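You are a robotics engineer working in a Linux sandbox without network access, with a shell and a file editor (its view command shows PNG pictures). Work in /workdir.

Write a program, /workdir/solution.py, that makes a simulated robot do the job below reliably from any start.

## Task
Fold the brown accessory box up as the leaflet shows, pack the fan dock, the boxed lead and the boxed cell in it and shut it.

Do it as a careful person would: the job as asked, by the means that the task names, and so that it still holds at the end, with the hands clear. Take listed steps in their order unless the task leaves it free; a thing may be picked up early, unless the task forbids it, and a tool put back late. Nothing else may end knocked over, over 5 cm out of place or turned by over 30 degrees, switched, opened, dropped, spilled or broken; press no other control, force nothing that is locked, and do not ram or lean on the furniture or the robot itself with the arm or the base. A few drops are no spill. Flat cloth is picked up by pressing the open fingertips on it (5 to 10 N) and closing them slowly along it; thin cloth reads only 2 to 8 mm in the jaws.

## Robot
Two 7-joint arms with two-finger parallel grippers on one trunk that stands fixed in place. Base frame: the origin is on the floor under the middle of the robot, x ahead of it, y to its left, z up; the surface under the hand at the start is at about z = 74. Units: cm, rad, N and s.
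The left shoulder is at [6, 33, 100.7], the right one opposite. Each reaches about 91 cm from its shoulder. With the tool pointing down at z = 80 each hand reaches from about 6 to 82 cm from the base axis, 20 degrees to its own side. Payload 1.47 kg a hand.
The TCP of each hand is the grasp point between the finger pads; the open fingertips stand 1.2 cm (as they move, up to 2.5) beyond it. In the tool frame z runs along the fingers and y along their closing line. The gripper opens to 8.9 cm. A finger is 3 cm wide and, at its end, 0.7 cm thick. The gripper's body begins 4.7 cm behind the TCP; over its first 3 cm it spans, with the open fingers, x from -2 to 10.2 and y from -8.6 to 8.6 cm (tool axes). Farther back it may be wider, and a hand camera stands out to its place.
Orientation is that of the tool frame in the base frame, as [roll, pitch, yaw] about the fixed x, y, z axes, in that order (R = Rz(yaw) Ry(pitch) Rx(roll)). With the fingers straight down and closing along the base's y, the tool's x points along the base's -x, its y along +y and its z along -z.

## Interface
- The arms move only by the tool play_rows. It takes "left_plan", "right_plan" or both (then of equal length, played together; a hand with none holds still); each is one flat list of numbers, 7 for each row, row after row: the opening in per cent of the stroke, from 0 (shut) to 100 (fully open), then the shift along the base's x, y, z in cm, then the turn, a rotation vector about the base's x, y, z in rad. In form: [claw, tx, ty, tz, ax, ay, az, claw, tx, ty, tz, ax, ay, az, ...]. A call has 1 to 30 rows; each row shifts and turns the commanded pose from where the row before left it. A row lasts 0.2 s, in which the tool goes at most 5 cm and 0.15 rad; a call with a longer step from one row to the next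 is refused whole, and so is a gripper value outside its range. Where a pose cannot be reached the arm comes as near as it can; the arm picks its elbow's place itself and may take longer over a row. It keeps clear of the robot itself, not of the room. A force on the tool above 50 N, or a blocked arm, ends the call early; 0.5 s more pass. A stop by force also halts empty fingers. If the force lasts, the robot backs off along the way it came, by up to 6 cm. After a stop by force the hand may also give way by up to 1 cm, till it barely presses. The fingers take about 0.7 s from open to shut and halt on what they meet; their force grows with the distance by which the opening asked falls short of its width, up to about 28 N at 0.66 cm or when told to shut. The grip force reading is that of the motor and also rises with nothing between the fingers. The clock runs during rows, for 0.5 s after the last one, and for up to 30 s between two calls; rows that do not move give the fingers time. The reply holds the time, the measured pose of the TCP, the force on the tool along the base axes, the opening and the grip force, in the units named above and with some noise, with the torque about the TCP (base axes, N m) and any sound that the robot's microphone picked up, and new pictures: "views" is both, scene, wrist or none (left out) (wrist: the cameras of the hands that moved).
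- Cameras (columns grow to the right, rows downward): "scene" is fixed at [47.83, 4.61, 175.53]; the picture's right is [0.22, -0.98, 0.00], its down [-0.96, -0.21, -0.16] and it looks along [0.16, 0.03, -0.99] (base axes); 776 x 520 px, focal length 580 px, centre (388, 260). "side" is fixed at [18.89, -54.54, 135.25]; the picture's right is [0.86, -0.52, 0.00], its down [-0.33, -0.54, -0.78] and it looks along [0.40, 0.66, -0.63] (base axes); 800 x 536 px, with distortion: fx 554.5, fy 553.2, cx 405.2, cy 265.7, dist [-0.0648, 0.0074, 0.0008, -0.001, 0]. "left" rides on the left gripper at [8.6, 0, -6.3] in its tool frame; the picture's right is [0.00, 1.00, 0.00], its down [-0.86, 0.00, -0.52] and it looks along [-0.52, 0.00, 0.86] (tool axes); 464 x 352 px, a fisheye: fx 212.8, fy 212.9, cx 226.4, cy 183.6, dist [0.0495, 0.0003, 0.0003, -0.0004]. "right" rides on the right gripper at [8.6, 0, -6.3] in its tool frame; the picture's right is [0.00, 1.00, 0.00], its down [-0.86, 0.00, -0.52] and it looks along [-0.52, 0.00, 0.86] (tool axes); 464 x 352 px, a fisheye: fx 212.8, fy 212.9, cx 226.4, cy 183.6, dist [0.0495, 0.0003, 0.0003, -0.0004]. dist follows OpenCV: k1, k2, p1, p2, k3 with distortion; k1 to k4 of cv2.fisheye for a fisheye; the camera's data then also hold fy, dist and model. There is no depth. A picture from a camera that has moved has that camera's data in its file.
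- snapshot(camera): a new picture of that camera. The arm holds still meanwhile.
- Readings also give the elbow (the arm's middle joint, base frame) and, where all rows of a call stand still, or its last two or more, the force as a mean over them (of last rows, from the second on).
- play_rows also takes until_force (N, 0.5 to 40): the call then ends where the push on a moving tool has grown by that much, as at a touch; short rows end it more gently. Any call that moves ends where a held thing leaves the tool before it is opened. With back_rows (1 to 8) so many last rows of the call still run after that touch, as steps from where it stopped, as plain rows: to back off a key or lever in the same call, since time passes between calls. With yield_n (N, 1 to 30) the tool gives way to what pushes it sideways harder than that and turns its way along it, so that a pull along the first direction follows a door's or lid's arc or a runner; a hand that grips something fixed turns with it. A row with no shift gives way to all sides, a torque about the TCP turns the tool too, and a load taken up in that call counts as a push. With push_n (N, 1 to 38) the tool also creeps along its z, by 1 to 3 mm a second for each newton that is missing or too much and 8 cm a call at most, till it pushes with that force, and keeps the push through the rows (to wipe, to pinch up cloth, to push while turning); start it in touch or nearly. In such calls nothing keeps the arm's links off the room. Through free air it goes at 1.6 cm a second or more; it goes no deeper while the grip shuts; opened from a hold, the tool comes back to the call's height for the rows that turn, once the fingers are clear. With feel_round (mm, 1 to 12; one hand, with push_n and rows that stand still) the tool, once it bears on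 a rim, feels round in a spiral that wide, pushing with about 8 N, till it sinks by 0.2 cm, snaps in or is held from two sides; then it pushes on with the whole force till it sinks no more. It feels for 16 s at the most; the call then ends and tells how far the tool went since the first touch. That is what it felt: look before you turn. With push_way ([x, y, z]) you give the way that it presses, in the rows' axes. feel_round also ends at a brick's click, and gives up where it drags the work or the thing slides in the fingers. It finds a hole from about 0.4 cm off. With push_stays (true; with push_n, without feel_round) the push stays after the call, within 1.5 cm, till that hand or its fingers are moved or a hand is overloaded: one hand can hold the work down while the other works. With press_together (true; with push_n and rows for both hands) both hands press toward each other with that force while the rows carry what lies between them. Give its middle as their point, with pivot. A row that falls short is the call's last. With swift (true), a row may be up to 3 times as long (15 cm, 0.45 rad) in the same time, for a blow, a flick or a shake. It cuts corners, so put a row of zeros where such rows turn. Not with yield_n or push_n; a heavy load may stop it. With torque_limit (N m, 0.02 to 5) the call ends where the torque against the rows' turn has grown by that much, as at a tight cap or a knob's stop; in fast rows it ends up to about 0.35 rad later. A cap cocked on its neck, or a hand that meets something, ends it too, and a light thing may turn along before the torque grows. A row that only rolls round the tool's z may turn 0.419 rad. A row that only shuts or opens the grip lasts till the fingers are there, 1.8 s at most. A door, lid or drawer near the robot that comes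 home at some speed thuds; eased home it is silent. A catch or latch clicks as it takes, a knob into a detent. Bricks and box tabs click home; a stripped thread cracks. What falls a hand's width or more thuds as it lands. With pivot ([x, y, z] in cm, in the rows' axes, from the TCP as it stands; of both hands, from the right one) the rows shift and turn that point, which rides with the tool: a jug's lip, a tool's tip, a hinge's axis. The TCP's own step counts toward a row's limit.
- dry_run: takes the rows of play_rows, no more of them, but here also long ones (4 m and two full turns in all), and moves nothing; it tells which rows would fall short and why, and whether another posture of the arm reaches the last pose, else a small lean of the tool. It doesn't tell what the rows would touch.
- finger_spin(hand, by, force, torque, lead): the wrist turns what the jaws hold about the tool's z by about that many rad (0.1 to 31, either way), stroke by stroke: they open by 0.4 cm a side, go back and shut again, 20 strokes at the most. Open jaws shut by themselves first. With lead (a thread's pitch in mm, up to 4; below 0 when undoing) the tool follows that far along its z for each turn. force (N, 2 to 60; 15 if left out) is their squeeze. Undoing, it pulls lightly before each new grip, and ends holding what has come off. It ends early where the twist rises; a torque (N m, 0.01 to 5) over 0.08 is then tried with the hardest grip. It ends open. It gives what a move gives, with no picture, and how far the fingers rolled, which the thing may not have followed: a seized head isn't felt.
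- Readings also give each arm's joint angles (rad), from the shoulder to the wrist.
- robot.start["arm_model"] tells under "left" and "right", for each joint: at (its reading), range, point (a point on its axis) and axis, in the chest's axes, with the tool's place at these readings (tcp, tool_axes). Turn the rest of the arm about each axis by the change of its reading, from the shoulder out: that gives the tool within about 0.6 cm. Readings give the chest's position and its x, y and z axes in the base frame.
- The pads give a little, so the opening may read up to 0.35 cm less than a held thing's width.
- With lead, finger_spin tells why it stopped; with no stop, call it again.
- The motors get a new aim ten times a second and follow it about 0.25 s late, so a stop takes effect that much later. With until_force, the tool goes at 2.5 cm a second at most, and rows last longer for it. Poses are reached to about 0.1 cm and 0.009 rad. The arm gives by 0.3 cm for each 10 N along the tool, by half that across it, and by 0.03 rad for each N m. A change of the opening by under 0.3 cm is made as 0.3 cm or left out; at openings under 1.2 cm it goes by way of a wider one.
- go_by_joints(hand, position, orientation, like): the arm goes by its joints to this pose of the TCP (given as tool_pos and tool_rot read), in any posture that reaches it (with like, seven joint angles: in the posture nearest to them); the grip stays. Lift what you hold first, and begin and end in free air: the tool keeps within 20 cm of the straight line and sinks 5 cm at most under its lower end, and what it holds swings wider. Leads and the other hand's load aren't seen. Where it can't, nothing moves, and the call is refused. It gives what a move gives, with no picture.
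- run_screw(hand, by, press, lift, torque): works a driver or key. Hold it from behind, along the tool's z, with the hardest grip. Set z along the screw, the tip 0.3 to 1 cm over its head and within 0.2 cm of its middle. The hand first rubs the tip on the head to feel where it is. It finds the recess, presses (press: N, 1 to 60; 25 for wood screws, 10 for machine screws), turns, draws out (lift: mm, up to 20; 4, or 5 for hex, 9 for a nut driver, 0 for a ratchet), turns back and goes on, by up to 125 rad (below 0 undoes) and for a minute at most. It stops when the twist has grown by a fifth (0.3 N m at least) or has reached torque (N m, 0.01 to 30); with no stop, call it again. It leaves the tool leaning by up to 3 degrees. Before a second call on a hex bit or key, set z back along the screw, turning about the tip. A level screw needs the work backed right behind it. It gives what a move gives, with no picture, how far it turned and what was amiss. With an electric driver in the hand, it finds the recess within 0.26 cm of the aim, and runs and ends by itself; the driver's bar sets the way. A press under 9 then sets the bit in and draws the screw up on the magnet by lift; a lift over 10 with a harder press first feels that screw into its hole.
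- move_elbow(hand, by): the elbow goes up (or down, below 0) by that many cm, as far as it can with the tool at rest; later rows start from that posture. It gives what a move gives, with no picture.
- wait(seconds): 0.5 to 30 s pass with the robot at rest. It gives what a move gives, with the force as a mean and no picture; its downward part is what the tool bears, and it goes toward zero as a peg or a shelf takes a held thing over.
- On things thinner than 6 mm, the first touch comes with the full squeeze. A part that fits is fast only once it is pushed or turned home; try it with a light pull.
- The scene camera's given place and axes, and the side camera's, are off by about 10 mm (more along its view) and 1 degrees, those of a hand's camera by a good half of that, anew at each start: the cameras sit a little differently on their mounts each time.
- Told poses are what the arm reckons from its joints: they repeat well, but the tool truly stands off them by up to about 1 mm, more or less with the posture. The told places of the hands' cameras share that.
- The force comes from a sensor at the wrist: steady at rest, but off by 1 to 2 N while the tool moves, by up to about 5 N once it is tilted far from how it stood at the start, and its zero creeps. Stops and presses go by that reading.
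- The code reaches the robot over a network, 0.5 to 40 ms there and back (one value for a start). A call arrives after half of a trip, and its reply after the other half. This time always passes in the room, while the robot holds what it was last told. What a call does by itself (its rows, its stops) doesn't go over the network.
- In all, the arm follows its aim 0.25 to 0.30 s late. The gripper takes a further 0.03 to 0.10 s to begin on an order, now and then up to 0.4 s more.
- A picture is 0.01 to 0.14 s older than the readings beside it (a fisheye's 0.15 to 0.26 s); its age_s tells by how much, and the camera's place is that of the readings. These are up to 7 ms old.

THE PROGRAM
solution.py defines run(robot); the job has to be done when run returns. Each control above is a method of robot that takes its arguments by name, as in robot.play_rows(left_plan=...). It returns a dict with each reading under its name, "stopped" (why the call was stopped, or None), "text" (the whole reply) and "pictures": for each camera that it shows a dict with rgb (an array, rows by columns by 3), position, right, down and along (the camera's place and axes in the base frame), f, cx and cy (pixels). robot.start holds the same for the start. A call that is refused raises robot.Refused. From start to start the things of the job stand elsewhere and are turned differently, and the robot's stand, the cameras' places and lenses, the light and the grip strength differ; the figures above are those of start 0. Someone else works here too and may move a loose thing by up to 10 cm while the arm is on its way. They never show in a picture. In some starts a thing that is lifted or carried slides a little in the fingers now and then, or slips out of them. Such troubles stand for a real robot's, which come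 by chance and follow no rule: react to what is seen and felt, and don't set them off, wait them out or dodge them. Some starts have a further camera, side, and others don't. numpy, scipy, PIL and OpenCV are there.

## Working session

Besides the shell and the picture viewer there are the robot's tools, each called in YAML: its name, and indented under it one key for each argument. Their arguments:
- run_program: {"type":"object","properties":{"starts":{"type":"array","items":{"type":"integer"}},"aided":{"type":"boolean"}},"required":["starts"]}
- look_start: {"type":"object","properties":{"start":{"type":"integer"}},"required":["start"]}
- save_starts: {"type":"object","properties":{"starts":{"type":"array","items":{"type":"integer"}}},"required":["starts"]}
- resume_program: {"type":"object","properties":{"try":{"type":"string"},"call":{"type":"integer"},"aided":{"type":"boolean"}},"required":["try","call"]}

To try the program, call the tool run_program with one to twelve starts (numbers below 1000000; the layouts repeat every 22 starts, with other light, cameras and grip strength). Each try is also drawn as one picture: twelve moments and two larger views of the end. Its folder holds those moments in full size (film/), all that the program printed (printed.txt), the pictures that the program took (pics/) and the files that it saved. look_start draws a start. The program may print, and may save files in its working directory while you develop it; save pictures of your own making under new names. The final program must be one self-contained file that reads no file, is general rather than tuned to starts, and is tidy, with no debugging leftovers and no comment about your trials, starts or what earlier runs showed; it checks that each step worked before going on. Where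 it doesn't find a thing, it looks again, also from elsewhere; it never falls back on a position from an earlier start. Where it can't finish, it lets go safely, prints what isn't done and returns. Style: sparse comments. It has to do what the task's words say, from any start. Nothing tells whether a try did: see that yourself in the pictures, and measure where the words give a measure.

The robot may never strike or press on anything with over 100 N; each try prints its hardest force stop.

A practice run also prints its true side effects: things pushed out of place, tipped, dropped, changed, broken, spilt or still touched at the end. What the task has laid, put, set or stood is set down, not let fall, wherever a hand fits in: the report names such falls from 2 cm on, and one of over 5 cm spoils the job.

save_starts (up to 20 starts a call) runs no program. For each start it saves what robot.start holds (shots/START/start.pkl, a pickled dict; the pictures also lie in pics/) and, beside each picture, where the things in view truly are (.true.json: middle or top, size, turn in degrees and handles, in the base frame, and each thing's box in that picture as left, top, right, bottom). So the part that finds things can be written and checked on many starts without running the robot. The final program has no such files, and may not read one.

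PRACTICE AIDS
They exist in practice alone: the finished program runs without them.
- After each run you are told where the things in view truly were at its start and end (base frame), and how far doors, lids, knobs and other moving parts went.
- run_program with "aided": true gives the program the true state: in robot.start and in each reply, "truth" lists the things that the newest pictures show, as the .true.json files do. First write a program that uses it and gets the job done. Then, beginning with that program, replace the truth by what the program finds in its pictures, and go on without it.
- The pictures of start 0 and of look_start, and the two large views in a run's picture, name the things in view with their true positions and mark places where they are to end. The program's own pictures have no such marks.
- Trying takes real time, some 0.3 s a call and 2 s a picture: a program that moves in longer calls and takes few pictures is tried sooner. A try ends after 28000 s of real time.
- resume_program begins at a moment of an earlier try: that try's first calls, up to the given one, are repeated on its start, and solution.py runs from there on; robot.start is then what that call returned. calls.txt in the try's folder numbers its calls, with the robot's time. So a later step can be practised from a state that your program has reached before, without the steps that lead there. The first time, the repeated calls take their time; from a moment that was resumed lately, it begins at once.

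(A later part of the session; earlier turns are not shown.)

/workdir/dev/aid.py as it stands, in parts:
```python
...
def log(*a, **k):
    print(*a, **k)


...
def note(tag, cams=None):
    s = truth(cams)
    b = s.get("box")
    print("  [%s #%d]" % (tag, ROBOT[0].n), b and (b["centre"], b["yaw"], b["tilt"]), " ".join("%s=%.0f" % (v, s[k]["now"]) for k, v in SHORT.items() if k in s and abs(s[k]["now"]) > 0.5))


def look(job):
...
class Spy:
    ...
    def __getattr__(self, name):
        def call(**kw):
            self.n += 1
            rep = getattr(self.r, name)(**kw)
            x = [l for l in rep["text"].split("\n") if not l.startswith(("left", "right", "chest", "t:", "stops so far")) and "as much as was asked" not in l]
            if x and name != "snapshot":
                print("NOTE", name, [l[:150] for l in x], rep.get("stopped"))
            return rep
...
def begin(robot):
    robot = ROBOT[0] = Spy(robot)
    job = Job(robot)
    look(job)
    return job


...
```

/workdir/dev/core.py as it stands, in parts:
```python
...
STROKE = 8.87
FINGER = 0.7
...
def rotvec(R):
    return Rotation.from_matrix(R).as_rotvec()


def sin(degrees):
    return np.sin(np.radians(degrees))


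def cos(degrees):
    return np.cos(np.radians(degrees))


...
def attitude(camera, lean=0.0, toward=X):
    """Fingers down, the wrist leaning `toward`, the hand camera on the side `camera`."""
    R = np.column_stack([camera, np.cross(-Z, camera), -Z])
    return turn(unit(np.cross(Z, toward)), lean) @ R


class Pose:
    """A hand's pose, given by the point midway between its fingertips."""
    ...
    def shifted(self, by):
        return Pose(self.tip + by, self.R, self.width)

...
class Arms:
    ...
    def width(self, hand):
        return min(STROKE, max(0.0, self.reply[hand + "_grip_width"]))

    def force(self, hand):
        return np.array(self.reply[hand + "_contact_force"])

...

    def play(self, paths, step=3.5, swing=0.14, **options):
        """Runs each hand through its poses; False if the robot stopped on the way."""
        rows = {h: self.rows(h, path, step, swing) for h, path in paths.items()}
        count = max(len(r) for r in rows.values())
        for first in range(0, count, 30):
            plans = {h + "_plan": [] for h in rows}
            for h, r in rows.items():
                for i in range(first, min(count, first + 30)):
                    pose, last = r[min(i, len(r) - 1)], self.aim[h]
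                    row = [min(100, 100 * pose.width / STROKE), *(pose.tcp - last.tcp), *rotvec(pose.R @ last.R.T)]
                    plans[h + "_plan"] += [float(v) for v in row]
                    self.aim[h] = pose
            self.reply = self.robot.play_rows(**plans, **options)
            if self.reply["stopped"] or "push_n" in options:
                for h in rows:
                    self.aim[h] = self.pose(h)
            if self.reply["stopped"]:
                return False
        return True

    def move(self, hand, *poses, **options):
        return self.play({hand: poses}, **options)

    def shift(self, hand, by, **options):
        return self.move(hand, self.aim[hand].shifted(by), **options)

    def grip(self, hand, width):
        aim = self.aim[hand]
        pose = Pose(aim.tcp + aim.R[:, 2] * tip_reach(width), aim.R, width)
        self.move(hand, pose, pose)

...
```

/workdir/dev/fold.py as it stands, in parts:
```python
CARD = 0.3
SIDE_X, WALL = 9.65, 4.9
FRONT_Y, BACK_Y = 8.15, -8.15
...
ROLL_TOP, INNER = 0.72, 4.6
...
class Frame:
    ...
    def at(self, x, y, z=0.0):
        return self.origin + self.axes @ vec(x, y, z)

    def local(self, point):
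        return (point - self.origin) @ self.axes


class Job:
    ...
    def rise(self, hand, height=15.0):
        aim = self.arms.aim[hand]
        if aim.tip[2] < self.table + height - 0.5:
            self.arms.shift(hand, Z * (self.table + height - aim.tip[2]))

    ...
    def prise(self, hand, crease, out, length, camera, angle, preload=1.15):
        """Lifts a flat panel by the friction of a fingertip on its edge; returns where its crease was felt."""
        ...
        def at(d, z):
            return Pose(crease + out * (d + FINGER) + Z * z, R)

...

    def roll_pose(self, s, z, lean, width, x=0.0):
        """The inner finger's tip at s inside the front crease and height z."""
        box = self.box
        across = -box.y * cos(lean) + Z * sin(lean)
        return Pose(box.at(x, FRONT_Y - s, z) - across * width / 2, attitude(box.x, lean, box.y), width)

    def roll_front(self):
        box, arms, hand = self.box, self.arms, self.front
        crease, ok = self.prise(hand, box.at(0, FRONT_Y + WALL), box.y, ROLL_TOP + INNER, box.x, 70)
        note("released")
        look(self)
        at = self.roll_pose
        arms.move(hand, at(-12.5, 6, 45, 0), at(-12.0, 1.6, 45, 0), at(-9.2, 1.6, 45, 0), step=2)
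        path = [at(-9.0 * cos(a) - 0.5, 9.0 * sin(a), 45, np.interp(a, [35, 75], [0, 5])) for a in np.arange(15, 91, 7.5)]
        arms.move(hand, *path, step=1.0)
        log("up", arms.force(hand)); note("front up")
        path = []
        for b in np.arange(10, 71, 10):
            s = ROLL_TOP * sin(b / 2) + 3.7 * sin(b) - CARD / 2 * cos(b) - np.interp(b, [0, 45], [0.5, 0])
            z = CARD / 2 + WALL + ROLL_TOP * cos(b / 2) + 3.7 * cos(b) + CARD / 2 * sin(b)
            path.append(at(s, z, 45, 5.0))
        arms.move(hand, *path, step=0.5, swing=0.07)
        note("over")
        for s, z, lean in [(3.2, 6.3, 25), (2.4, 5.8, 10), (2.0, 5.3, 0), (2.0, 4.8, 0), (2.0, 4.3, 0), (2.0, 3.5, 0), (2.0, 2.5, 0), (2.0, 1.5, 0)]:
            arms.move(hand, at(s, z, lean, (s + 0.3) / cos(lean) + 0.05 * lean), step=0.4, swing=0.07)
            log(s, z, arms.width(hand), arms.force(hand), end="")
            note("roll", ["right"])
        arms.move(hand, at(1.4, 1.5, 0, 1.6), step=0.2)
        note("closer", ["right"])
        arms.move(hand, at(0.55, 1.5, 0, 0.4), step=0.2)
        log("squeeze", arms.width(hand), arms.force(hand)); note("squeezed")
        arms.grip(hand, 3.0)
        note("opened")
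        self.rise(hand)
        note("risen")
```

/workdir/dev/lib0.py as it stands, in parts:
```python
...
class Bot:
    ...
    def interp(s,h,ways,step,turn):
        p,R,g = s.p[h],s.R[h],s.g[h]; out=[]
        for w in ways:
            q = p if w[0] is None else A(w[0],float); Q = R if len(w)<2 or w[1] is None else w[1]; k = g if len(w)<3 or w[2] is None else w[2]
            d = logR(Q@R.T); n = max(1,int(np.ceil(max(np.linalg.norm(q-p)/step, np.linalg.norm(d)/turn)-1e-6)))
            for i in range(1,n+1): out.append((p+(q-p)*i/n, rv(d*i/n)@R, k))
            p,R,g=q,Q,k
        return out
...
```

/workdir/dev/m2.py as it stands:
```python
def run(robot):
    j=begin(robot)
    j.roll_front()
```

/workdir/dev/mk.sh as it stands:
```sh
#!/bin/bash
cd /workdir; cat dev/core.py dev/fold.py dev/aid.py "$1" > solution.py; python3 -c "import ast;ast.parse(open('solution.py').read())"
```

resume_program:
  try: "020_start15"
  call: 121
  aided: true

```text
start 15: the program ran to its end; ended at 244 s after 51 calls; force stops 0; side effects: ac box is still touched; picture: runs/025_start15/film.png
truly, at the start (base frame, cm): brown accessory box middle [50.4, 3.4, 74.1], turned -179.0 degrees; fan dock middle [59.9, 38.9, 75.0], turned -147.0 degrees; brown accessory box inside top [50.4, 3.2, 74.3], turned -179.0 degrees; boxed lead middle [33.5, 31.4, 74.9], turned 109.0 degrees; boxed cell middle [57.9, -45.1, 75.0], turned -151.0 degrees; brown accessory box inner wall middle [50.2, 19.5, 74.1], turned to -0.0 degrees (shut 90.0, open 0.0); brown accessory box right lid wing middle [39.6, -17.8, 74.1], turned to 0.0 degrees (shut 90.0, open 0.0); brown accessory box wall top middle [50.3, 16.8, 74.1], turned to -0.0 degrees (shut 90.0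, open 0.0); brown accessory box lid middle [50.6, -17.4, 74.1], turned to 0.0 degrees (shut 90.0, open 0.0); brown accessory box right back ear middle [38.4, -7.3, 74.1], turned to 0.0 degrees (shut 90.0, open 0.0); brown accessory box back wall middle [50.5, -7.3, 74.1], turned to -0.0 degrees (shut 90.0, open 0.0); brown accessory box front wall middle [50.3, 14.0, 74.1], turned to -0.0 degrees (shut 90.0, open 0.0); brown accessory box right front ear middle [38.2, 14.0, 74.1], turned to -0.0 degrees (shut 90.0, open 0.0); brown accessory box lid flap middle [50.7, -27.0, 74.1], turned to 0.0 degrees (shut 90.0, open 0.0); brown accessory box left lid wing middle [61.7, -17.5, 74.1], turned to 0.0 degrees (shut 90.0, open 0.0); brown accessory box right side middle [38.3, 3.2, 74.1], turned to 0.0 degrees (shut 90.0, open 0.0)
truly, at the end (base frame, cm): brown accessory box middle [51.3, 4.0, 74.1], turned -179.0 degrees; fan dock middle [59.9, 38.9, 75.0], turned -147.0 degrees; brown accessory box inside top [51.3, 3.8, 74.3], turned -179.0 degrees; boxed lead middle [33.5, 31.4, 74.9], turned 109.0 degrees; boxed cell middle [57.9, -45.1, 75.0], turned -151.0 degrees; brown accessory box inner wall middle [51.2, 13.1, 80.2], turned to 32.1 degrees (shut 90.0, open 0.0); brown accessory box back wall middle [51.5, -6.7, 74.2], turned to 0.3 degrees (shut 90.0, open 0.0); brown accessory box left back ear middle [58.8, -4.3, 77.0], turned to 79.2 degrees (shut 90.0, open 0.0); brown accessory box right back ear middle [44.0, -4.4, 77.0], turned to 79.8 degrees (shut 90.0, open 0.0); brown accessory box wall top middle [51.2, 15.1, 78.3], turned to 55.8 degrees (shut 90.0, open 0.0); brown accessory box front wall middle [51.2, 13.7, 76.1], turned to 51.6 degrees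 (shut 90.0, open 0.0); brown accessory box left side middle [61.4, 4.1, 76.6], turned to 80.6 degrees (shut 90.0, open 0.0); brown accessory box right side middle [41.2, 3.8, 76.6], turned to 79.7 degrees (shut 90.0, open 0.0); brown accessory box right front ear middle [44.0, 12.2, 77.1], turned to 80.6 degrees (shut 90.0, open 0.0); brown accessory box left front ear middle [58.4, 12.3, 77.0], turned to 81.5 degrees (shut 90.0, open 0.0); brown accessory box lid middle [51.6, -16.7, 74.2], turned to -0.3 degrees (shut 90.0, open 0.0)
truly, parts that move: brown accessory box inner wall turns from 90 (shut) to 0 (open) degrees: -0 at the start, -0 to 59.5 on the way, 32.1 at the end; brown accessory box right lid wing turns from 90 (shut) to 0 (open) degrees: 0 at the start, 0 to 0 on the way, 0 at the end; brown accessory box wall top turns from 90 (shut) to 0 (open) degrees: -0 at the start, -0 to 97.3 on the way, 55.8 at the end; brown accessory box lid turns from 90 (shut) to 0 (open) degrees: 0 at the start, -0.3 to 0 on the way, -0.3 at the end; brown accessory box right back ear turns from 90 (shut) to 0 (open) degrees: 0 at the start, 0 to 79.9 on the way, 79.8 at the end; brown accessory box back wall turns from 90 (shut) to 0 (open) degrees: -0 at the start, -0 to 0.3 on the way, 0.3 at the end; brown accessory box front wall turns from 90 (shut) to 0 (open) degrees: -0 at the start, -0.1 to 91.8 on the way, 51.6 at the end; brown accessory box right front ear turns from 90 (shut) to 0 (open) degrees: -0 at the start, -0 to 100.3 on the way, 80.6 at the end
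   push 4.82 5.37 [-0.1  8.4  3.6]
   push 4.22 5.29 [-1.5 14.8  5.4]
prise floor 0.01 felt -0.03 [-1.5 14.8  5.4]
 top [-3.3  8.7 10.9] [ 0.2  15.88  4.8 ]
  [prised #12] ([51.3, 3.9, 74.1], -179.0, 0) nS=79 fS=80 nFE=81 fFE=81 nBE=80 fBE=79 WT=50 IW=18
  [released #15] ([51.3, 3.9, 74.1], -179.0, 0) nS=79 fS=80 nFE=80 fFE=81 nBE=80 fBE=79 WT=21 IW=3
up [2.8 2.5 1.7]
  [front up #21] ([51.3, 3.9, 74.1], -179.0, 0) nS=79 fS=80 nFE=80 fFE=81 nBE=80 fBE=79 FW=55 WT=48 IW=14
  [over #24] ([51.3, 3.9, 74.1], -179.0, 0) nS=79 fS=80 nFE=100 fFE=99 nBE=80 fBE=79 FW=92 WT=43 IW=15
3.2 6.3 4.97 [ 2.  -1.1  6. ]  [roll #26] ([51.3, 3.9, 74.1], -179.0, 0) nS=81 fS=81 nFE=99 fFE=96 nBE=80 fBE=79 FW=89 WT=52 IW=19
2.4 5.8 3.31 [ 0.4 -0.6  5.4]  [roll #28] ([51.3, 3.9, 74.1], -179.0, 0) nS=82 fS=83 nFE=92 fFE=88 nBE=80 fBE=79 FW=83 WT=63 IW=21
2.0 5.3 2.3 [ 0.3 -2.   7.7]  [roll #30] ([51.3, 3.9, 74.1], -179.0, 0) nS=83 fS=84 nFE=93 fFE=88 nBE=80 fBE=79 FW=83 WT=65 IW=25
2.0 4.8 2.3 [-1.7 -2.1 10.7]  [roll #32] ([51.3, 3.9, 74.1], -179.0, 0) nS=85 fS=85 nFE=92 fFE=88 nBE=80 fBE=79 FW=82 WT=72 IW=26
2.0 4.3 2.45 [-3.3  0.4 16.4]  [roll #34] ([51.3, 4.0, 74.1], -179.0, 0) nS=87 fS=87 nFE=91 fFE=89 nBE=80 fBE=79 FW=82 WT=82 IW=18
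2.0 3.5 2.56 [-1.   1.6 13.5]  [roll #36] ([51.3, 4.0, 74.1], -179.0, 0) nS=90 fS=90 nFE=93 fFE=93 nBE=80 fBE=79 FW=91 WT=95 IW=20
2.0 2.5 2.66 [-4.6  4.7 23.3]  [roll #38] ([51.3, 4.0, 74.1], -179.0, 0) nS=90 fS=90 nFE=93 fFE=93 nBE=80 fBE=79 FW=91 WT=97 IW=37
2.0 1.5 3.85 [-3.1  9.  16.4]  [roll #40] ([51.3, 4.0, 74.1], -179.0, 0) nS=90 fS=90 nFE=92 fFE=92 nBE=80 fBE=79 FW=91 WT=97 IW=59
  [closer #42] ([51.3, 4.0, 74.1], -179.0, 0) nS=90 fS=90 nFE=92 fFE=92 nBE=80 fBE=79 FW=91 WT=97 IW=59
squeeze 3.85 [ 0.1  0.9 13.7]
  [squeezed #45] ([51.3, 4.0, 74.1], -179.0, 0) nS=90 fS=90 nFE=92 fFE=92 nBE=80 fBE=79 FW=91 WT=97 IW=60
  [opened #48] ([51.3, 4.0, 74.1], -179.0, 0) nS=90 fS=90 nFE=90 fFE=90 nBE=80 fBE=79 FW=90 WT=96 IW=53
NOTE play_rows ['stopped in row 3 (left hand): the held thing left the tool; the commanded pose is now the measured one'] stopped in row 3 (left hand): the held thing left the tool; the commanded pose is now the measured one
  [risen #51] ([51.3, 4.0, 74.1], -179.0, 0) nS=80 fS=81 nFE=81 fFE=82 nBE=80 fBE=79 FW=52 WT=56 IW=32
```

```bash
cd /workdir; python3 - <<'E'
s=open('dev/fold.py').read()
a=s.index('        for s, z, lean in [(3.2')
b=s.index('        arms.move(hand, at(0.55, 1.5')
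s=s[:a]+'''        for s, z, lean in [(3.4, 6.6, 45), (2.6, 5.8, 40), (2.0, 5.2, 35), (2.0, 4.3, 30), (3.0, 3.7, 22), (3.2, 2.7, 10), (2.55, 2.0, 0), (1.74, 1.6, 0), (1.2, 1.5, 0)]:
            arms.move(hand, at(s, z, lean, (s + 0.15) / cos(lean)), step=0.4, swing=0.07)
            log(s, z, arms.width(hand), arms.force(hand), end="")
            note("roll", ["right"])
'''+s[b:]
s=s.replace("for b in np.arange(10, 71, 10):","for b in np.arange(10, 61, 10):")
open('dev/fold.py','w').write(s)

s=open('dev/core.py').read()
a=s.index('    def play(self'); b=s.index('    def move(self')
s=s[:a]+'''    def play(self, paths, step=3.5, swing=0.14, carrying=False, **options):
        """Runs each hand through its poses; False if the robot stopped on the way."""
        rows = {h: self.rows(h, path, step, swing) for h, path in paths.items()}
        first, count = 0, max(len(r) for r in rows.values())
        while first < count:
            plans = {h + "_plan": [] for h in rows}
            for h, r in rows.items():
                for i in range(first, min(count, first + 30)):
                    pose, last = r[min(i, len(r) - 1)], self.aim[h]
                    row = [min(100, 100 * pose.width / STROKE), *(pose.tcp - last.tcp), *rotvec(pose.R @ last.R.T)]
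                    plans[h + "_plan"] += [float(v) for v in row]
                    self.aim[h] = pose
            self.reply = self.robot.play_rows(**plans, **options)
            stopped = self.reply["stopped"]
            if stopped or "push_n" in options:
                for h in rows:
                    self.aim[h] = self.pose(h)
            if not stopped:
                first += 30
                continue
            released = re.search(r"row (\\d+).*left the tool", stopped)
            if carrying or not released:
                return False
            done = min(first + int(released[1]), count - 1)
            rest = {h: r[min(done, len(r) - 1):] for h, r in rows.items()}
            return self.play(rest, step, swing, **options)
        return True

'''+s[b:]
s="import re\n\n"+s
open('dev/core.py','w').write(s)
s=open('dev/aid.py').read()
s=s.replace(''', rep.get("stopped"))''',''')''')
open('dev/aid.py','w').write(s)
E
dev/mk.sh dev/m2.py
```

```text
(no output)
```

resume_program:
  try: "020_start15"
  call: 121
  aided: true

```text
start 15: the program ran to its end; ended at 244 s after 52 calls; force stops 0; side effects: ac box is still touched; picture: runs/026_start15/film.png
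truly, at the start (base frame, cm): brown accessory box middle [50.4, 3.4, 74.1], turned -179.0 degrees; fan dock middle [59.9, 38.9, 75.0], turned -147.0 degrees; brown accessory box inside top [50.4, 3.2, 74.3], turned -179.0 degrees; boxed lead middle [33.5, 31.4, 74.9], turned 109.0 degrees; boxed cell middle [57.9, -45.1, 75.0], turned -151.0 degrees; brown accessory box inner wall middle [50.2, 19.5, 74.1], turned to -0.0 degrees (shut 90.0, open 0.0); brown accessory box right lid wing middle [39.6, -17.8, 74.1], turned to 0.0 degrees (shut 90.0, open 0.0); brown accessory box wall top middle [50.3, 16.8, 74.1], turned to -0.0 degrees (shut 90.0, open 0.0); brown accessory box lid middle [50.6, -17.4, 74.1], turned to 0.0 degrees (shut 90.0, open 0.0); brown accessory box right back ear middle [38.4, -7.3, 74.1], turned to 0.0 degrees (shut 90.0, open 0.0); brown accessory box back wall middle [50.5, -7.3, 74.1], turned to -0.0 degrees (shut 90.0, open 0.0); brown accessory box front wall middle [50.3, 14.0, 74.1], turned to -0.0 degrees (shut 90.0, open 0.0); brown accessory box right front ear middle [38.2, 14.0, 74.1], turned to -0.0 degrees (shut 90.0, open 0.0); brown accessory box lid flap middle [50.7, -27.0, 74.1], turned to 0.0 degrees (shut 90.0, open 0.0); brown accessory box left lid wing middle [61.7, -17.5, 74.1], turned to 0.0 degrees (shut 90.0, open 0.0); brown accessory box right side middle [38.3, 3.2, 74.1], turned to 0.0 degrees (shut 90.0, open 0.0)
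truly, at the end (base frame, cm): brown accessory box middle [51.3, 4.0, 74.1], turned -179.0 degrees; fan dock middle [59.9, 38.9, 75.0], turned -147.0 degrees; brown accessory box inside top [51.3, 3.8, 74.3], turned -179.0 degrees; boxed lead middle [33.5, 31.4, 74.9], turned 109.0 degrees; boxed cell middle [57.9, -45.1, 75.0], turned -151.0 degrees; brown accessory box back wall middle [51.5, -6.7, 74.2], turned to 0.3 degrees (shut 90.0, open 0.0); brown accessory box left back ear middle [58.8, -4.3, 77.0], turned to 79.2 degrees (shut 90.0, open 0.0); brown accessory box right back ear middle [44.0, -4.4, 77.0], turned to 79.8 degrees (shut 90.0, open 0.0); brown accessory box left side middle [61.4, 4.1, 76.6], turned to 80.6 degrees (shut 90.0, open 0.0); brown accessory box right side middle [41.2, 3.8, 76.6], turned to 79.7 degrees (shut 90.0, open 0.0); brown accessory box inner wall middle [51.2, 15.6, 80.1], turned to 5.9 degrees (shut 90.0, open 0.0); brown accessory box left front ear middle [58.4, 12.3, 77.0], turned to 81.5 degrees (shut 90.0, open 0.0); brown accessory box front wall middle [51.2, 14.1, 75.6], turned to 35.9 degrees (shut 90.0, open 0.0); brown accessory box right front ear middle [44.0, 12.2, 77.1], turned to 80.6 degrees (shut 90.0, open 0.0); brown accessory box wall top middle [51.1, 16.1, 77.4], turned to 58.4 degrees (shut 90.0, open 0.0); brown accessory box lid middle [51.6, -16.8, 74.2], turned to -0.3 degrees (shut 90.0, open 0.0)
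truly, parts that move: brown accessory box inner wall turns from 90 (shut) to 0 (open) degrees: -0 at the start, -0 to 18.2 on the way, 5.9 at the end; brown accessory box right lid wing turns from 90 (shut) to 0 (open) degrees: 0 at the start, 0 to 0 on the way, 0 at the end; brown accessory box wall top turns from 90 (shut) to 0 (open) degrees: -0 at the start, -0 to 103.7 on the way, 58.4 at the end; brown accessory box lid turns from 90 (shut) to 0 (open) degrees: 0 at the start, -0.3 to 0 on the way, -0.3 at the end; brown accessory box right back ear turns from 90 (shut) to 0 (open) degrees: 0 at the start, 0 to 79.9 on the way, 79.8 at the end; brown accessory box back wall turns from 90 (shut) to 0 (open) degrees: -0 at the start, -0 to 0.3 on the way, 0.3 at the end; brown accessory box front wall turns from 90 (shut) to 0 (open) degrees: -0 at the start, -0.1 to 73.6 on the way, 35.9 at the end; brown accessory box right front ear turns from 90 (shut) to 0 (open) degrees: -0 at the start, -0 to 108.9 on the way, 80.6 at the end
   push 4.82 5.37 [-0.1  8.4  3.6]
   push 4.22 5.29 [-1.5 14.8  5.4]
prise floor 0.01 felt -0.03 [-1.5 14.8  5.4]
 top [-3.1  8.9 11.1] [ 0.19 15.92  4.78]
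  [prised #12] ([51.3, 3.9, 74.1], -179.0, 0) nS=79 fS=80 nFE=81 fFE=81 nBE=80 fBE=79 WT=49 IW=18
  [released #15] ([51.3, 3.9, 74.1], -179.0, 0) nS=79 fS=80 nFE=80 fFE=81 nBE=80 fBE=79 WT=20 IW=4
up [1.7 5.5 2.4]
  [front up #21] ([51.3, 3.9, 74.1], -179.0, 0) nS=79 fS=80 nFE=80 fFE=81 nBE=80 fBE=79 FW=33 WT=44 IW=12
  [over #24] ([51.3, 3.9, 74.1], -179.0, 0) nS=78 fS=79 nFE=85 fFE=85 nBE=80 fBE=79 FW=74 WT=46 IW=11
3.4 6.6 5.4 [2.9 2.6 7.1]  [roll #26] ([51.3, 3.9, 74.1], -179.0, 0) nS=78 fS=79 nFE=82 fFE=83 nBE=80 fBE=79 FW=64 WT=63 IW=14
2.6 5.8 4.25 [2.8 2.2 4.4]  [roll #28] ([51.3, 3.9, 74.1], -179.0, 0) nS=78 fS=79 nFE=81 fFE=82 nBE=80 fBE=79 FW=54 WT=72 IW=14
2.0 5.2 3.17 [1.9 1.8 3. ]  [roll #30] ([51.3, 3.9, 74.1], -179.0, 0) nS=78 fS=79 nFE=81 fFE=82 nBE=80 fBE=79 FW=43 WT=80 IW=14
2.0 4.3 3.17 [2.6 1.5 4.2]  [roll #32] ([51.3, 3.9, 74.1], -179.0, 0) nS=78 fS=79 nFE=81 fFE=82 nBE=80 fBE=79 FW=41 WT=91 IW=14
3.0 3.7 3.89 [1.3 1.6 3.4]  [roll #34] ([51.3, 3.9, 74.1], -179.0, 0) nS=78 fS=79 nFE=95 fFE=94 nBE=80 fBE=79 FW=46 WT=95 IW=13
3.2 2.7 3.92 [1.1 1.5 4.3]  [roll #36] ([51.3, 3.9, 74.1], -179.0, 0) nS=79 fS=80 nFE=104 fFE=103 nBE=80 fBE=79 FW=52 WT=95 IW=13
2.55 2.0 3.38 [0.1 0.6 6.7]  [roll #38] ([51.3, 4.0, 74.1], -179.0, 0) nS=81 fS=81 nFE=109 fFE=108 nBE=80 fBE=79 FW=56 WT=96 IW=13
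1.74 1.6 3.35 [-1.  -0.2  6.9]  [roll #40] ([51.3, 4.0, 74.1], -179.0, 0) nS=84 fS=84 nFE=104 fFE=103 nBE=80 fBE=79 FW=50 WT=100 IW=13
1.2 1.5 3.35 [0.1 0.  6.5]  [roll #42] ([51.3, 4.0, 74.1], -179.0, 0) nS=85 fS=86 nFE=101 fFE=100 nBE=80 fBE=79 FW=46 WT=103 IW=13
squeeze 3.35 [0.2 0.1 6.7]
  [squeezed #45] ([51.3, 4.0, 74.1], -179.0, 0) nS=86 fS=86 nFE=99 fFE=98 nBE=80 fBE=79 FW=44 WT=104 IW=13
NOTE play_rows ['stopped in row 2 (left hand): the held thing left the tool; the commanded pose is now the measured one']
  [opened #49] ([51.3, 4.0, 74.1], -179.0, 0) nS=84 fS=85 nFE=93 fFE=92 nBE=80 fBE=79 FW=43 WT=101 IW=12
  [risen #52] ([51.3, 4.0, 74.1], -179.0, 0) nS=80 fS=81 nFE=81 fFE=82 nBE=80 fBE=79 FW=36 WT=58 IW=6
```

```bash
cd /workdir; python3 - <<'E'
s=open('dev/fold.py').read()
s=s.replace("at(-12.5, 6, 45, 0), at(-12.0, 1.6, 45, 0), at(-9.2, 1.6, 45, 0), step=2)","at(-12.5, 6, 45, 0), at(-12.0, 0.7, 45, 0), at(-9.4, 0.7, 45, 0), step=1.5)")
s=s.replace("for a in np.arange(15, 91, 7.5)]","for a in np.arange(7.5, 91, 7.5)]")
s=s.replace('note("front up")','note("front up", ["right", "left"])')
open('dev/fold.py','w').write(s)
E
dev/mk.sh dev/m2.py
```

```text
(no output)
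```

resume_program:
  try: "020_start15"
  call: 121
  aided: true

```text
start 15: the program ran to its end; ended at 245 s after 52 calls; force stops 0; side effects: ac box is still touched; picture: runs/027_start15/film.png
truly, at the start (base frame, cm): brown accessory box middle [50.4, 3.4, 74.1], turned -179.0 degrees; fan dock middle [59.9, 38.9, 75.0], turned -147.0 degrees; brown accessory box inside top [50.4, 3.2, 74.3], turned -179.0 degrees; boxed lead middle [33.5, 31.4, 74.9], turned 109.0 degrees; boxed cell middle [57.9, -45.1, 75.0], turned -151.0 degrees; brown accessory box inner wall middle [50.2, 19.5, 74.1], turned to -0.0 degrees (shut 90.0, open 0.0); brown accessory box right lid wing middle [39.6, -17.8, 74.1], turned to 0.0 degrees (shut 90.0, open 0.0); brown accessory box wall top middle [50.3, 16.8, 74.1], turned to -0.0 degrees (shut 90.0, open 0.0); brown accessory box lid middle [50.6, -17.4, 74.1], turned to 0.0 degrees (shut 90.0, open 0.0); brown accessory box right back ear middle [38.4, -7.3, 74.1], turned to 0.0 degrees (shut 90.0, open 0.0); brown accessory box back wall middle [50.5, -7.3, 74.1], turned to -0.0 degrees (shut 90.0, open 0.0); brown accessory box front wall middle [50.3, 14.0, 74.1], turned to -0.0 degrees (shut 90.0, open 0.0); brown accessory box right front ear middle [38.2, 14.0, 74.1], turned to -0.0 degrees (shut 90.0, open 0.0); brown accessory box lid flap middle [50.7, -27.0, 74.1], turned to 0.0 degrees (shut 90.0, open 0.0); brown accessory box left lid wing middle [61.7, -17.5, 74.1], turned to 0.0 degrees (shut 90.0, open 0.0); brown accessory box right side middle [38.3, 3.2, 74.1], turned to 0.0 degrees (shut 90.0, open 0.0)
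truly, at the end (base frame, cm): brown accessory box middle [51.4, 4.0, 74.1], turned -179.0 degrees; fan dock middle [59.9, 38.9, 75.0], turned -147.0 degrees; brown accessory box inside top [51.4, 3.8, 74.3], turned -179.0 degrees; boxed lead middle [33.5, 31.4, 74.9], turned 109.0 degrees; boxed cell middle [57.9, -45.1, 75.0], turned -151.0 degrees; brown accessory box back wall middle [51.5, -6.6, 74.2], turned to 0.4 degrees (shut 90.0, open 0.0); brown accessory box left back ear middle [58.8, -4.2, 77.0], turned to 79.2 degrees (shut 90.0, open 0.0); brown accessory box right back ear middle [44.0, -4.4, 77.0], turned to 79.8 degrees (shut 90.0, open 0.0); brown accessory box left side middle [61.4, 4.1, 76.6], turned to 80.6 degrees (shut 90.0, open 0.0); brown accessory box right side middle [41.3, 3.9, 76.6], turned to 79.7 degrees (shut 90.0, open 0.0); brown accessory box inner wall middle [51.2, 13.9, 80.4], turned to 65.9 degrees (shut 90.0, open 0.0); brown accessory box front wall middle [51.2, 13.7, 76.1], turned to 51.1 degrees (shut 90.0, open 0.0); brown accessory box wall top middle [51.2, 15.4, 78.3], turned to 14.5 degrees (shut 90.0, open 0.0); brown accessory box left front ear middle [58.4, 12.3, 77.0], turned to 81.5 degrees (shut 90.0, open 0.0); brown accessory box right front ear middle [44.0, 12.2, 77.1], turned to 80.6 degrees (shut 90.0, open 0.0); brown accessory box lid middle [51.6, -16.7, 74.2], turned to -0.5 degrees (shut 90.0, open 0.0)
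truly, parts that move: brown accessory box inner wall turns from 90 (shut) to 0 (open) degrees: -0 at the start, -0 to 115.5 on the way, 65.9 at the end; brown accessory box right lid wing turns from 90 (shut) to 0 (open) degrees: 0 at the start, 0 to 0 on the way, 0 at the end; brown accessory box wall top turns from 90 (shut) to 0 (open) degrees: -0 at the start, -0 to 31 on the way, 14.5 at the end; brown accessory box lid turns from 90 (shut) to 0 (open) degrees: 0 at the start, -0.5 to 0 on the way, -0.5 at the end; brown accessory box right back ear turns from 90 (shut) to 0 (open) degrees: 0 at the start, 0 to 79.9 on the way, 79.8 at the end; brown accessory box back wall turns from 90 (shut) to 0 (open) degrees: -0 at the start, -0 to 0.4 on the way, 0.4 at the end; brown accessory box front wall turns from 90 (shut) to 0 (open) degrees: -0 at the start, -0.1 to 92.3 on the way, 51.1 at the end; brown accessory box right front ear turns from 90 (shut) to 0 (open) degrees: -0 at the start, -0 to 99.6 on the way, 80.6 at the end
   push 4.82 5.4 [-1.2  7.9  4.7]
   push 4.25 5.3 [-2.9 15.6  6.3]
prise floor 0.01 felt -0.02 [-2.9 15.6  6.3]
 top [-2.4  7.8  9.6] [ 0.07 15.81  4.73]
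  [prised #12] ([51.3, 3.9, 74.1], -179.0, 0) nS=79 fS=80 nFE=81 fFE=81 nBE=80 fBE=79 WT=29 IW=42
  [released #15] ([51.3, 3.9, 74.1], -179.0, 0) nS=79 fS=80 nFE=80 fFE=81 nBE=80 fBE=79 WT=10 IW=16
up [1.8 3.  2.1]
  [front up #21] ([51.3, 3.9, 74.1], -179.0, 0) nS=79 fS=80 nFE=80 fFE=81 nBE=80 fBE=79 FW=51 WT=28 IW=38
  [over #24] ([51.3, 3.9, 74.1], -179.0, 0) nS=77 fS=78 nFE=100 fFE=101 nBE=80 fBE=79 FW=92 WT=23 IW=31
3.4 6.6 5.18 [ 1.4 -0.3  5.3]  [roll #26] ([51.3, 3.9, 74.1], -179.0, 0) nS=78 fS=78 nFE=96 fFE=95 nBE=80 fBE=79 FW=91 WT=27 IW=40
2.6 5.8 3.67 [ 1.6 -0.4  6.4]  [roll #28] ([51.3, 3.9, 74.1], -179.0, 0) nS=79 fS=79 nFE=95 fFE=95 nBE=80 fBE=79 FW=91 WT=27 IW=49
2.0 5.2 2.81 [1.4 0.9 6.9]  [roll #30] ([51.3, 3.9, 74.1], -179.0, 0) nS=79 fS=79 nFE=90 fFE=90 nBE=80 fBE=79 FW=88 WT=26 IW=69
2.0 4.3 2.74 [-3.6  0.2 17.4]  [roll #32] ([51.3, 4.0, 74.1], -179.0, 0) nS=80 fS=80 nFE=93 fFE=93 nBE=80 fBE=79 FW=91 WT=21 IW=78
3.0 3.7 3.82 [-6.2  2.4 20.3]  [roll #34] ([51.3, 4.0, 74.1], -179.0, 0) nS=81 fS=81 nFE=92 fFE=92 nBE=80 fBE=79 FW=91 WT=21 IW=89
3.2 2.7 3.92 [-8.5  3.1 25.3]  [roll #36] ([51.3, 4.0, 74.1], -179.0, 0) nS=82 fS=82 nFE=92 fFE=92 nBE=80 fBE=79 FW=91 WT=21 IW=100
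2.55 2.0 4.03 [-5.   0.4 21.2]  [roll #38] ([51.3, 4.0, 74.1], -179.0, 0) nS=83 fS=83 nFE=89 fFE=89 nBE=80 fBE=79 FW=89 WT=23 IW=106
1.74 1.6 4.18 [-5.4 -4.9 20.5]  [roll #40] ([51.3, 4.0, 74.1], -179.0, 0) nS=84 fS=84 nFE=90 fFE=90 nBE=80 fBE=79 FW=89 WT=24 IW=110
1.2 1.5 4.0 [-4.7 -7.2 20.5]  [roll #42] ([51.3, 4.0, 74.1], -179.0, 0) nS=84 fS=84 nFE=90 fFE=90 nBE=80 fBE=79 FW=89 WT=27 IW=112
squeeze 3.89 [-4.  -9.3 19.1]
  [squeezed #45] ([51.3, 4.0, 74.1], -179.0, 0) nS=85 fS=85 nFE=90 fFE=90 nBE=80 fBE=79 FW=89 WT=30 IW=114
  [opened #48] ([51.4, 4.0, 74.1], -179.0, 0) nS=86 fS=86 nFE=91 fFE=91 nBE=80 fBE=79 FW=90 WT=31 IW=116
NOTE play_rows ['stopped in row 3 (left hand): the held thing left the tool; the commanded pose is now the measured one']
  [risen #52] ([51.4, 4.0, 74.1], -179.0, 0) nS=80 fS=81 nFE=81 fFE=82 nBE=80 fBE=79 FW=51 WT=14 IW=66
```

```bash
cd /workdir; python3 - <<'E'
s=open('dev/fold.py').read()
a=s.index('    def roll_pose')
s=s[:a]+'''    def roll_pose(self, s, z, lean, width, corner=0.0):
        """The inner finger's pad edge (corner = 0) or outer edge (1) at s inside the front crease and height z."""
        box = self.box
        across = -box.y * cos(lean) + Z * sin(lean)
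        tip = box.at(0, FRONT_Y - s, z) - across * (width / 2 + corner * FINGER)
        return Pose(tip, attitude(box.x, lean, box.y), width)

    def roll_front(self):
        box, arms, hand, at = self.box, self.arms, self.front, self.roll_pose
        crease, ok = self.prise(hand, box.at(0, FRONT_Y + WALL), box.y, ROLL_TOP + INNER, box.x, 70)
        note("released")
        look(self)
        arms.move(hand, at(-12.0, 6, 45, 0, 1), at(-11.5, 1.15, 45, 0, 1), step=1.5)
        arms.move(hand, at(-6.6, 1.15, 45, 0, 1), step=0.5)
        log("under", arms.force(hand)); note("under", ["right"])
        path = [at(-6.5 * cos(a) - 0.15, 6.5 * sin(a) + 0.15, 45, np.interp(a, [35, 65], [0, 2.4]), 1) for a in np.arange(15, 91, 7.5)]
        arms.move(hand, *path, step=0.6)
        log("up", arms.force(hand)); note("front up", ["right", "left"])
        for b in np.arange(15, 91, 15):
            give = np.interp(b, [0, 30], [0, 0.9])
            s, z = 1.5 * sin(b) + give * cos(b), CARD / 2 + WALL + 1.5 * cos(b) - give * sin(b)
            arms.move(hand, at(s, z, 45, 2.4, np.interp(b, [30, 60], [1, 0])), step=0.25)
            log(b, arms.width(hand), arms.force(hand), end="")
            note("top", ["right"])
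        for s, z, lean in [(2.2, 4.0, 35), (3.0, 3.6, 22), (3.2, 2.7, 10), (2.55, 2.0, 0), (1.74, 1.6, 0), (1.2, 1.5, 0)]:
            arms.move(hand, at(s, z, lean, (s + 0.15) / cos(lean)), step=0.4, swing=0.07)
            log(s, z, arms.width(hand), arms.force(hand), end="")
            note("roll", ["right"])
        arms.move(hand, at(0.55, 1.5, 0, 0.4), step=0.2)
        log("squeeze", arms.width(hand), arms.force(hand)); note("squeezed")
        arms.grip(hand, 3.0)
        note("opened")
        self.rise(hand)
        note("risen")
'''
open('dev/fold.py','w').write(s)
E
cat > dev/m2.py <<'E'
def run(robot):
    j=begin(robot)
    j.prise=lambda *a:(0,0)
    j.roll_front()
E
dev/mk.sh dev/m2.py
```

```text
(no output)
```

resume_program:
  try: "027_start15"
  call: 136
  aided: true

```text
start 15: the program ran to its end; ended at 250 s after 46 calls; force stops 0; side effects: ac box is still touched; picture: runs/028_start15/film.png
truly, at the start (base frame, cm): brown accessory box middle [50.4, 3.4, 74.1], turned -179.0 degrees; fan dock middle [59.9, 38.9, 75.0], turned -147.0 degrees; brown accessory box inside top [50.4, 3.2, 74.3], turned -179.0 degrees; boxed lead middle [33.5, 31.4, 74.9], turned 109.0 degrees; boxed cell middle [57.9, -45.1, 75.0], turned -151.0 degrees; brown accessory box inner wall middle [50.2, 19.5, 74.1], turned to -0.0 degrees (shut 90.0, open 0.0); brown accessory box right lid wing middle [39.6, -17.8, 74.1], turned to 0.0 degrees (shut 90.0, open 0.0); brown accessory box wall top middle [50.3, 16.8, 74.1], turned to -0.0 degrees (shut 90.0, open 0.0); brown accessory box lid middle [50.6, -17.4, 74.1], turned to 0.0 degrees (shut 90.0, open 0.0); brown accessory box right back ear middle [38.4, -7.3, 74.1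], turned to 0.0 degrees (shut 90.0, open 0.0); brown accessory box back wall middle [50.5, -7.3, 74.1], turned to -0.0 degrees (shut 90.0, open 0.0); brown accessory box front wall middle [50.3, 14.0, 74.1], turned to -0.0 degrees (shut 90.0, open 0.0); brown accessory box right front ear middle [38.2, 14.0, 74.1], turned to -0.0 degrees (shut 90.0, open 0.0); brown accessory box lid flap middle [50.7, -27.0, 74.1], turned to 0.0 degrees (shut 90.0, open 0.0); brown accessory box left lid wing middle [61.7, -17.5, 74.1], turned to 0.0 degrees (shut 90.0, open 0.0); brown accessory box right side middle [38.3, 3.2, 74.1], turned to 0.0 degrees (shut 90.0, open 0.0)
truly, at the end (base frame, cm): brown accessory box middle [51.4, 4.0, 74.1], turned -179.0 degrees; fan dock middle [59.9, 38.9, 75.0], turned -147.0 degrees; brown accessory box inside top [51.4, 3.8, 74.3], turned -179.0 degrees; boxed lead middle [33.5, 31.4, 74.9], turned 109.0 degrees; boxed cell middle [57.9, -45.1, 75.0], turned -151.0 degrees; brown accessory box back wall middle [51.5, -6.6, 74.2], turned to 0.3 degrees (shut 90.0, open 0.0); brown accessory box left back ear middle [59.3, -4.2, 77.3], turned to 79.2 degrees (shut 90.0, open 0.0); brown accessory box right back ear middle [43.6, -4.4, 77.3], turned to 79.8 degrees (shut 90.0, open 0.0); brown accessory box inner wall middle [51.2, 13.9, 81.5], turned to 18.3 degrees (shut 90.0, open 0.0); brown accessory box left side middle [61.8, 4.1, 76.5], turned to 71.9 degrees (shut 90.0, open 0.0); brown accessory box right side middle [40.9, 3.9, 76.5], turned to 71.9 degrees (shut 90.0, open 0.0); brown accessory box wall top middle [51.2, 14.5, 78.8], turned to 24.6 degrees (shut 90.0, open 0.0); brown accessory box front wall middle [51.2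, 13.3, 76.3], turned to 61.7 degrees (shut 90.0, open 0.0); brown accessory box left front ear middle [58.9, 11.9, 77.4], turned to 89.9 degrees (shut 90.0, open 0.0); brown accessory box right front ear middle [43.6, 11.7, 77.4], turned to 90.6 degrees (shut 90.0, open 0.0); brown accessory box lid middle [51.6, -16.7, 74.2], turned to -0.3 degrees (shut 90.0, open 0.0)
truly, parts that move: brown accessory box inner wall turns from 90 (shut) to 0 (open) degrees: -0 at the start, -0 to 42.2 on the way, 18.3 at the end; brown accessory box right lid wing turns from 90 (shut) to 0 (open) degrees: 0 at the start, 0 to 0 on the way, 0 at the end; brown accessory box wall top turns from 90 (shut) to 0 (open) degrees: -0 at the start, -0 to 49 on the way, 24.6 at the end; brown accessory box lid turns from 90 (shut) to 0 (open) degrees: 0 at the start, -0.3 to 0 on the way, -0.3 at the end; brown accessory box right back ear turns from 90 (shut) to 0 (open) degrees: 0 at the start, 0 to 79.9 on the way, 79.8 at the end; brown accessory box back wall turns from 90 (shut) to 0 (open) degrees: -0 at the start, -0 to 0.3 on the way, 0.3 at the end; brown accessory box front wall turns from 90 (shut) to 0 (open) degrees: -0 at the start, -0.1 to 109.1 on the way, 61.7 at the end; brown accessory box right front ear turns from 90 (shut) to 0 (open) degrees: -0 at the start, -0 to 155.2 on the way, 90.6 at the end
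  [released #4] ([51.3, 3.9, 74.1], -179.0, 0) nS=79 fS=80 nFE=80 fFE=81 nBE=80 fBE=79 WT=10 IW=16
under [ 2.2  2.8 -0.4]
  [under #9] ([51.3, 3.9, 74.1], -179.0, 0) nS=79 fS=80 nFE=80 fFE=81 nBE=80 fBE=79 FW=7 WT=16 IW=23
up [2.3 3.6 3.1]
  [front up #12] ([51.3, 3.9, 74.1], -179.0, 0) nS=77 fS=79 nFE=86 fFE=86 nBE=80 fBE=79 FW=76 WT=18 IW=24
15 2.52 [3.5 2.9 3.2]  [top #14] ([51.3, 3.9, 74.1], -179.0, 0) nS=77 fS=79 nFE=91 fFE=90 nBE=80 fBE=79 FW=89 WT=18 IW=24
30 2.59 [ 0.1  4.9 10.1]  [top #16] ([51.3, 3.9, 74.1], -179.0, 0) nS=77 fS=78 nFE=110 fFE=113 nBE=80 fBE=79 FW=94 WT=24 IW=24
45 2.59 [ 1.   5.2 10.5]  [top #18] ([51.3, 3.9, 74.1], -179.0, 0) nS=76 fS=73 nFE=138 fFE=128 nBE=80 fBE=79 FW=98 WT=26 IW=25
60 2.63 [ 0.7  4.4 11. ]  [top #20] ([51.3, 3.9, 74.1], -179.0, 0) nS=74 fS=70 nFE=147 fFE=136 nBE=80 fBE=79 FW=102 WT=26 IW=26
75 2.63 [-0.2  1.  16. ]  [top #22] ([51.3, 3.9, 74.1], -179.0, 0) nS=70 fS=68 nFE=147 fFE=140 nBE=80 fBE=79 FW=104 WT=30 IW=28
90 2.81 [-0.4 -1.3 20.3]  [top #24] ([51.3, 4.0, 74.1], -179.0, 0) nS=68 fS=67 nFE=143 fFE=141 nBE=80 fBE=79 FW=104 WT=36 IW=28
2.2 4.0 3.17 [-0.9  0.7 16.7]  [roll #26] ([51.3, 4.0, 74.1], -179.0, 0) nS=66 fS=66 nFE=153 fFE=153 nBE=80 fBE=79 FW=107 WT=46 IW=27
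3.0 3.6 3.92 [-1.6 -4.2 19.6]  [roll #28] ([51.3, 4.0, 74.1], -179.0, 0) nS=63 fS=63 nFE=155 fFE=155 nBE=80 fBE=79 FW=109 WT=49 IW=24
3.2 2.7 3.89 [2.  1.1 5.4]  [roll #30] ([51.3, 4.0, 74.1], -179.0, 0) nS=64 fS=65 nFE=129 fFE=129 nBE=80 fBE=79 FW=102 WT=34 IW=21
2.55 2.0 3.24 [-1.1  1.3 12.2]  [roll #32] ([51.3, 4.0, 74.1], -179.0, 0) nS=68 fS=68 nFE=139 fFE=139 nBE=80 fBE=79 FW=103 WT=39 IW=27
1.74 1.6 3.24 [-3.4 -2.2 16.8]  [roll #34] ([51.3, 4.0, 74.1], -179.0, 0) nS=68 fS=68 nFE=140 fFE=140 nBE=80 fBE=79 FW=103 WT=39 IW=27
1.2 1.5 3.28 [-2.  -4.  16.5]  [roll #36] ([51.3, 4.0, 74.1], -179.0, 0) nS=68 fS=68 nFE=139 fFE=139 nBE=80 fBE=79 FW=101 WT=42 IW=27
squeeze 3.31 [-3.2 -4.9 16.7]
  [squeezed #39] ([51.3, 4.0, 74.1], -179.0, 0) nS=68 fS=68 nFE=139 fFE=139 nBE=80 fBE=79 FW=100 WT=43 IW=28
NOTE play_rows ['stopped in row 2 (left hand): the held thing left the tool; the commanded pose is now the measured one']
  [opened #43] ([51.3, 4.0, 74.1], -179.0, 0) nS=72 fS=72 nFE=139 fFE=139 nBE=80 fBE=79 FW=101 WT=41 IW=30
  [risen #46] ([51.4, 4.0, 74.1], -179.0, 0) nS=72 fS=72 nFE=91 fFE=90 nBE=80 fBE=79 FW=62 WT=25 IW=18
```

```bash
cd /workdir
cat > dev/m2.py <<'E'
def run(robot):
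    j=begin(robot); arms=j.arms; box=j.box
    arms.aim['left']=arms.pose('left',0.3)
    p=Pose(box.at(-7,7.6,6.6),attitude(-box.x,20,-box.x))
    arms.shift('right',9*Z)
    arms.move('right',p.shifted(3*Z-5*box.y),p)
    log(box.local(arms.pose('right').tip))
    for k in range(8):
        arms.shift('right',-0.35*Z)
        log(arms.force('right'),arms.width('left'),j.box.local(arms.pose('right').tip),end='')
        note('down',['left'])
        if arms.force('right')[2]>33: break
    arms.grip('left',3)
    note('open')
    j.rise('right');j.rise('left')
    note('end',['side','scene','left','right'])
E
dev/mk.sh dev/m2.py
```

```text
(no output)
```

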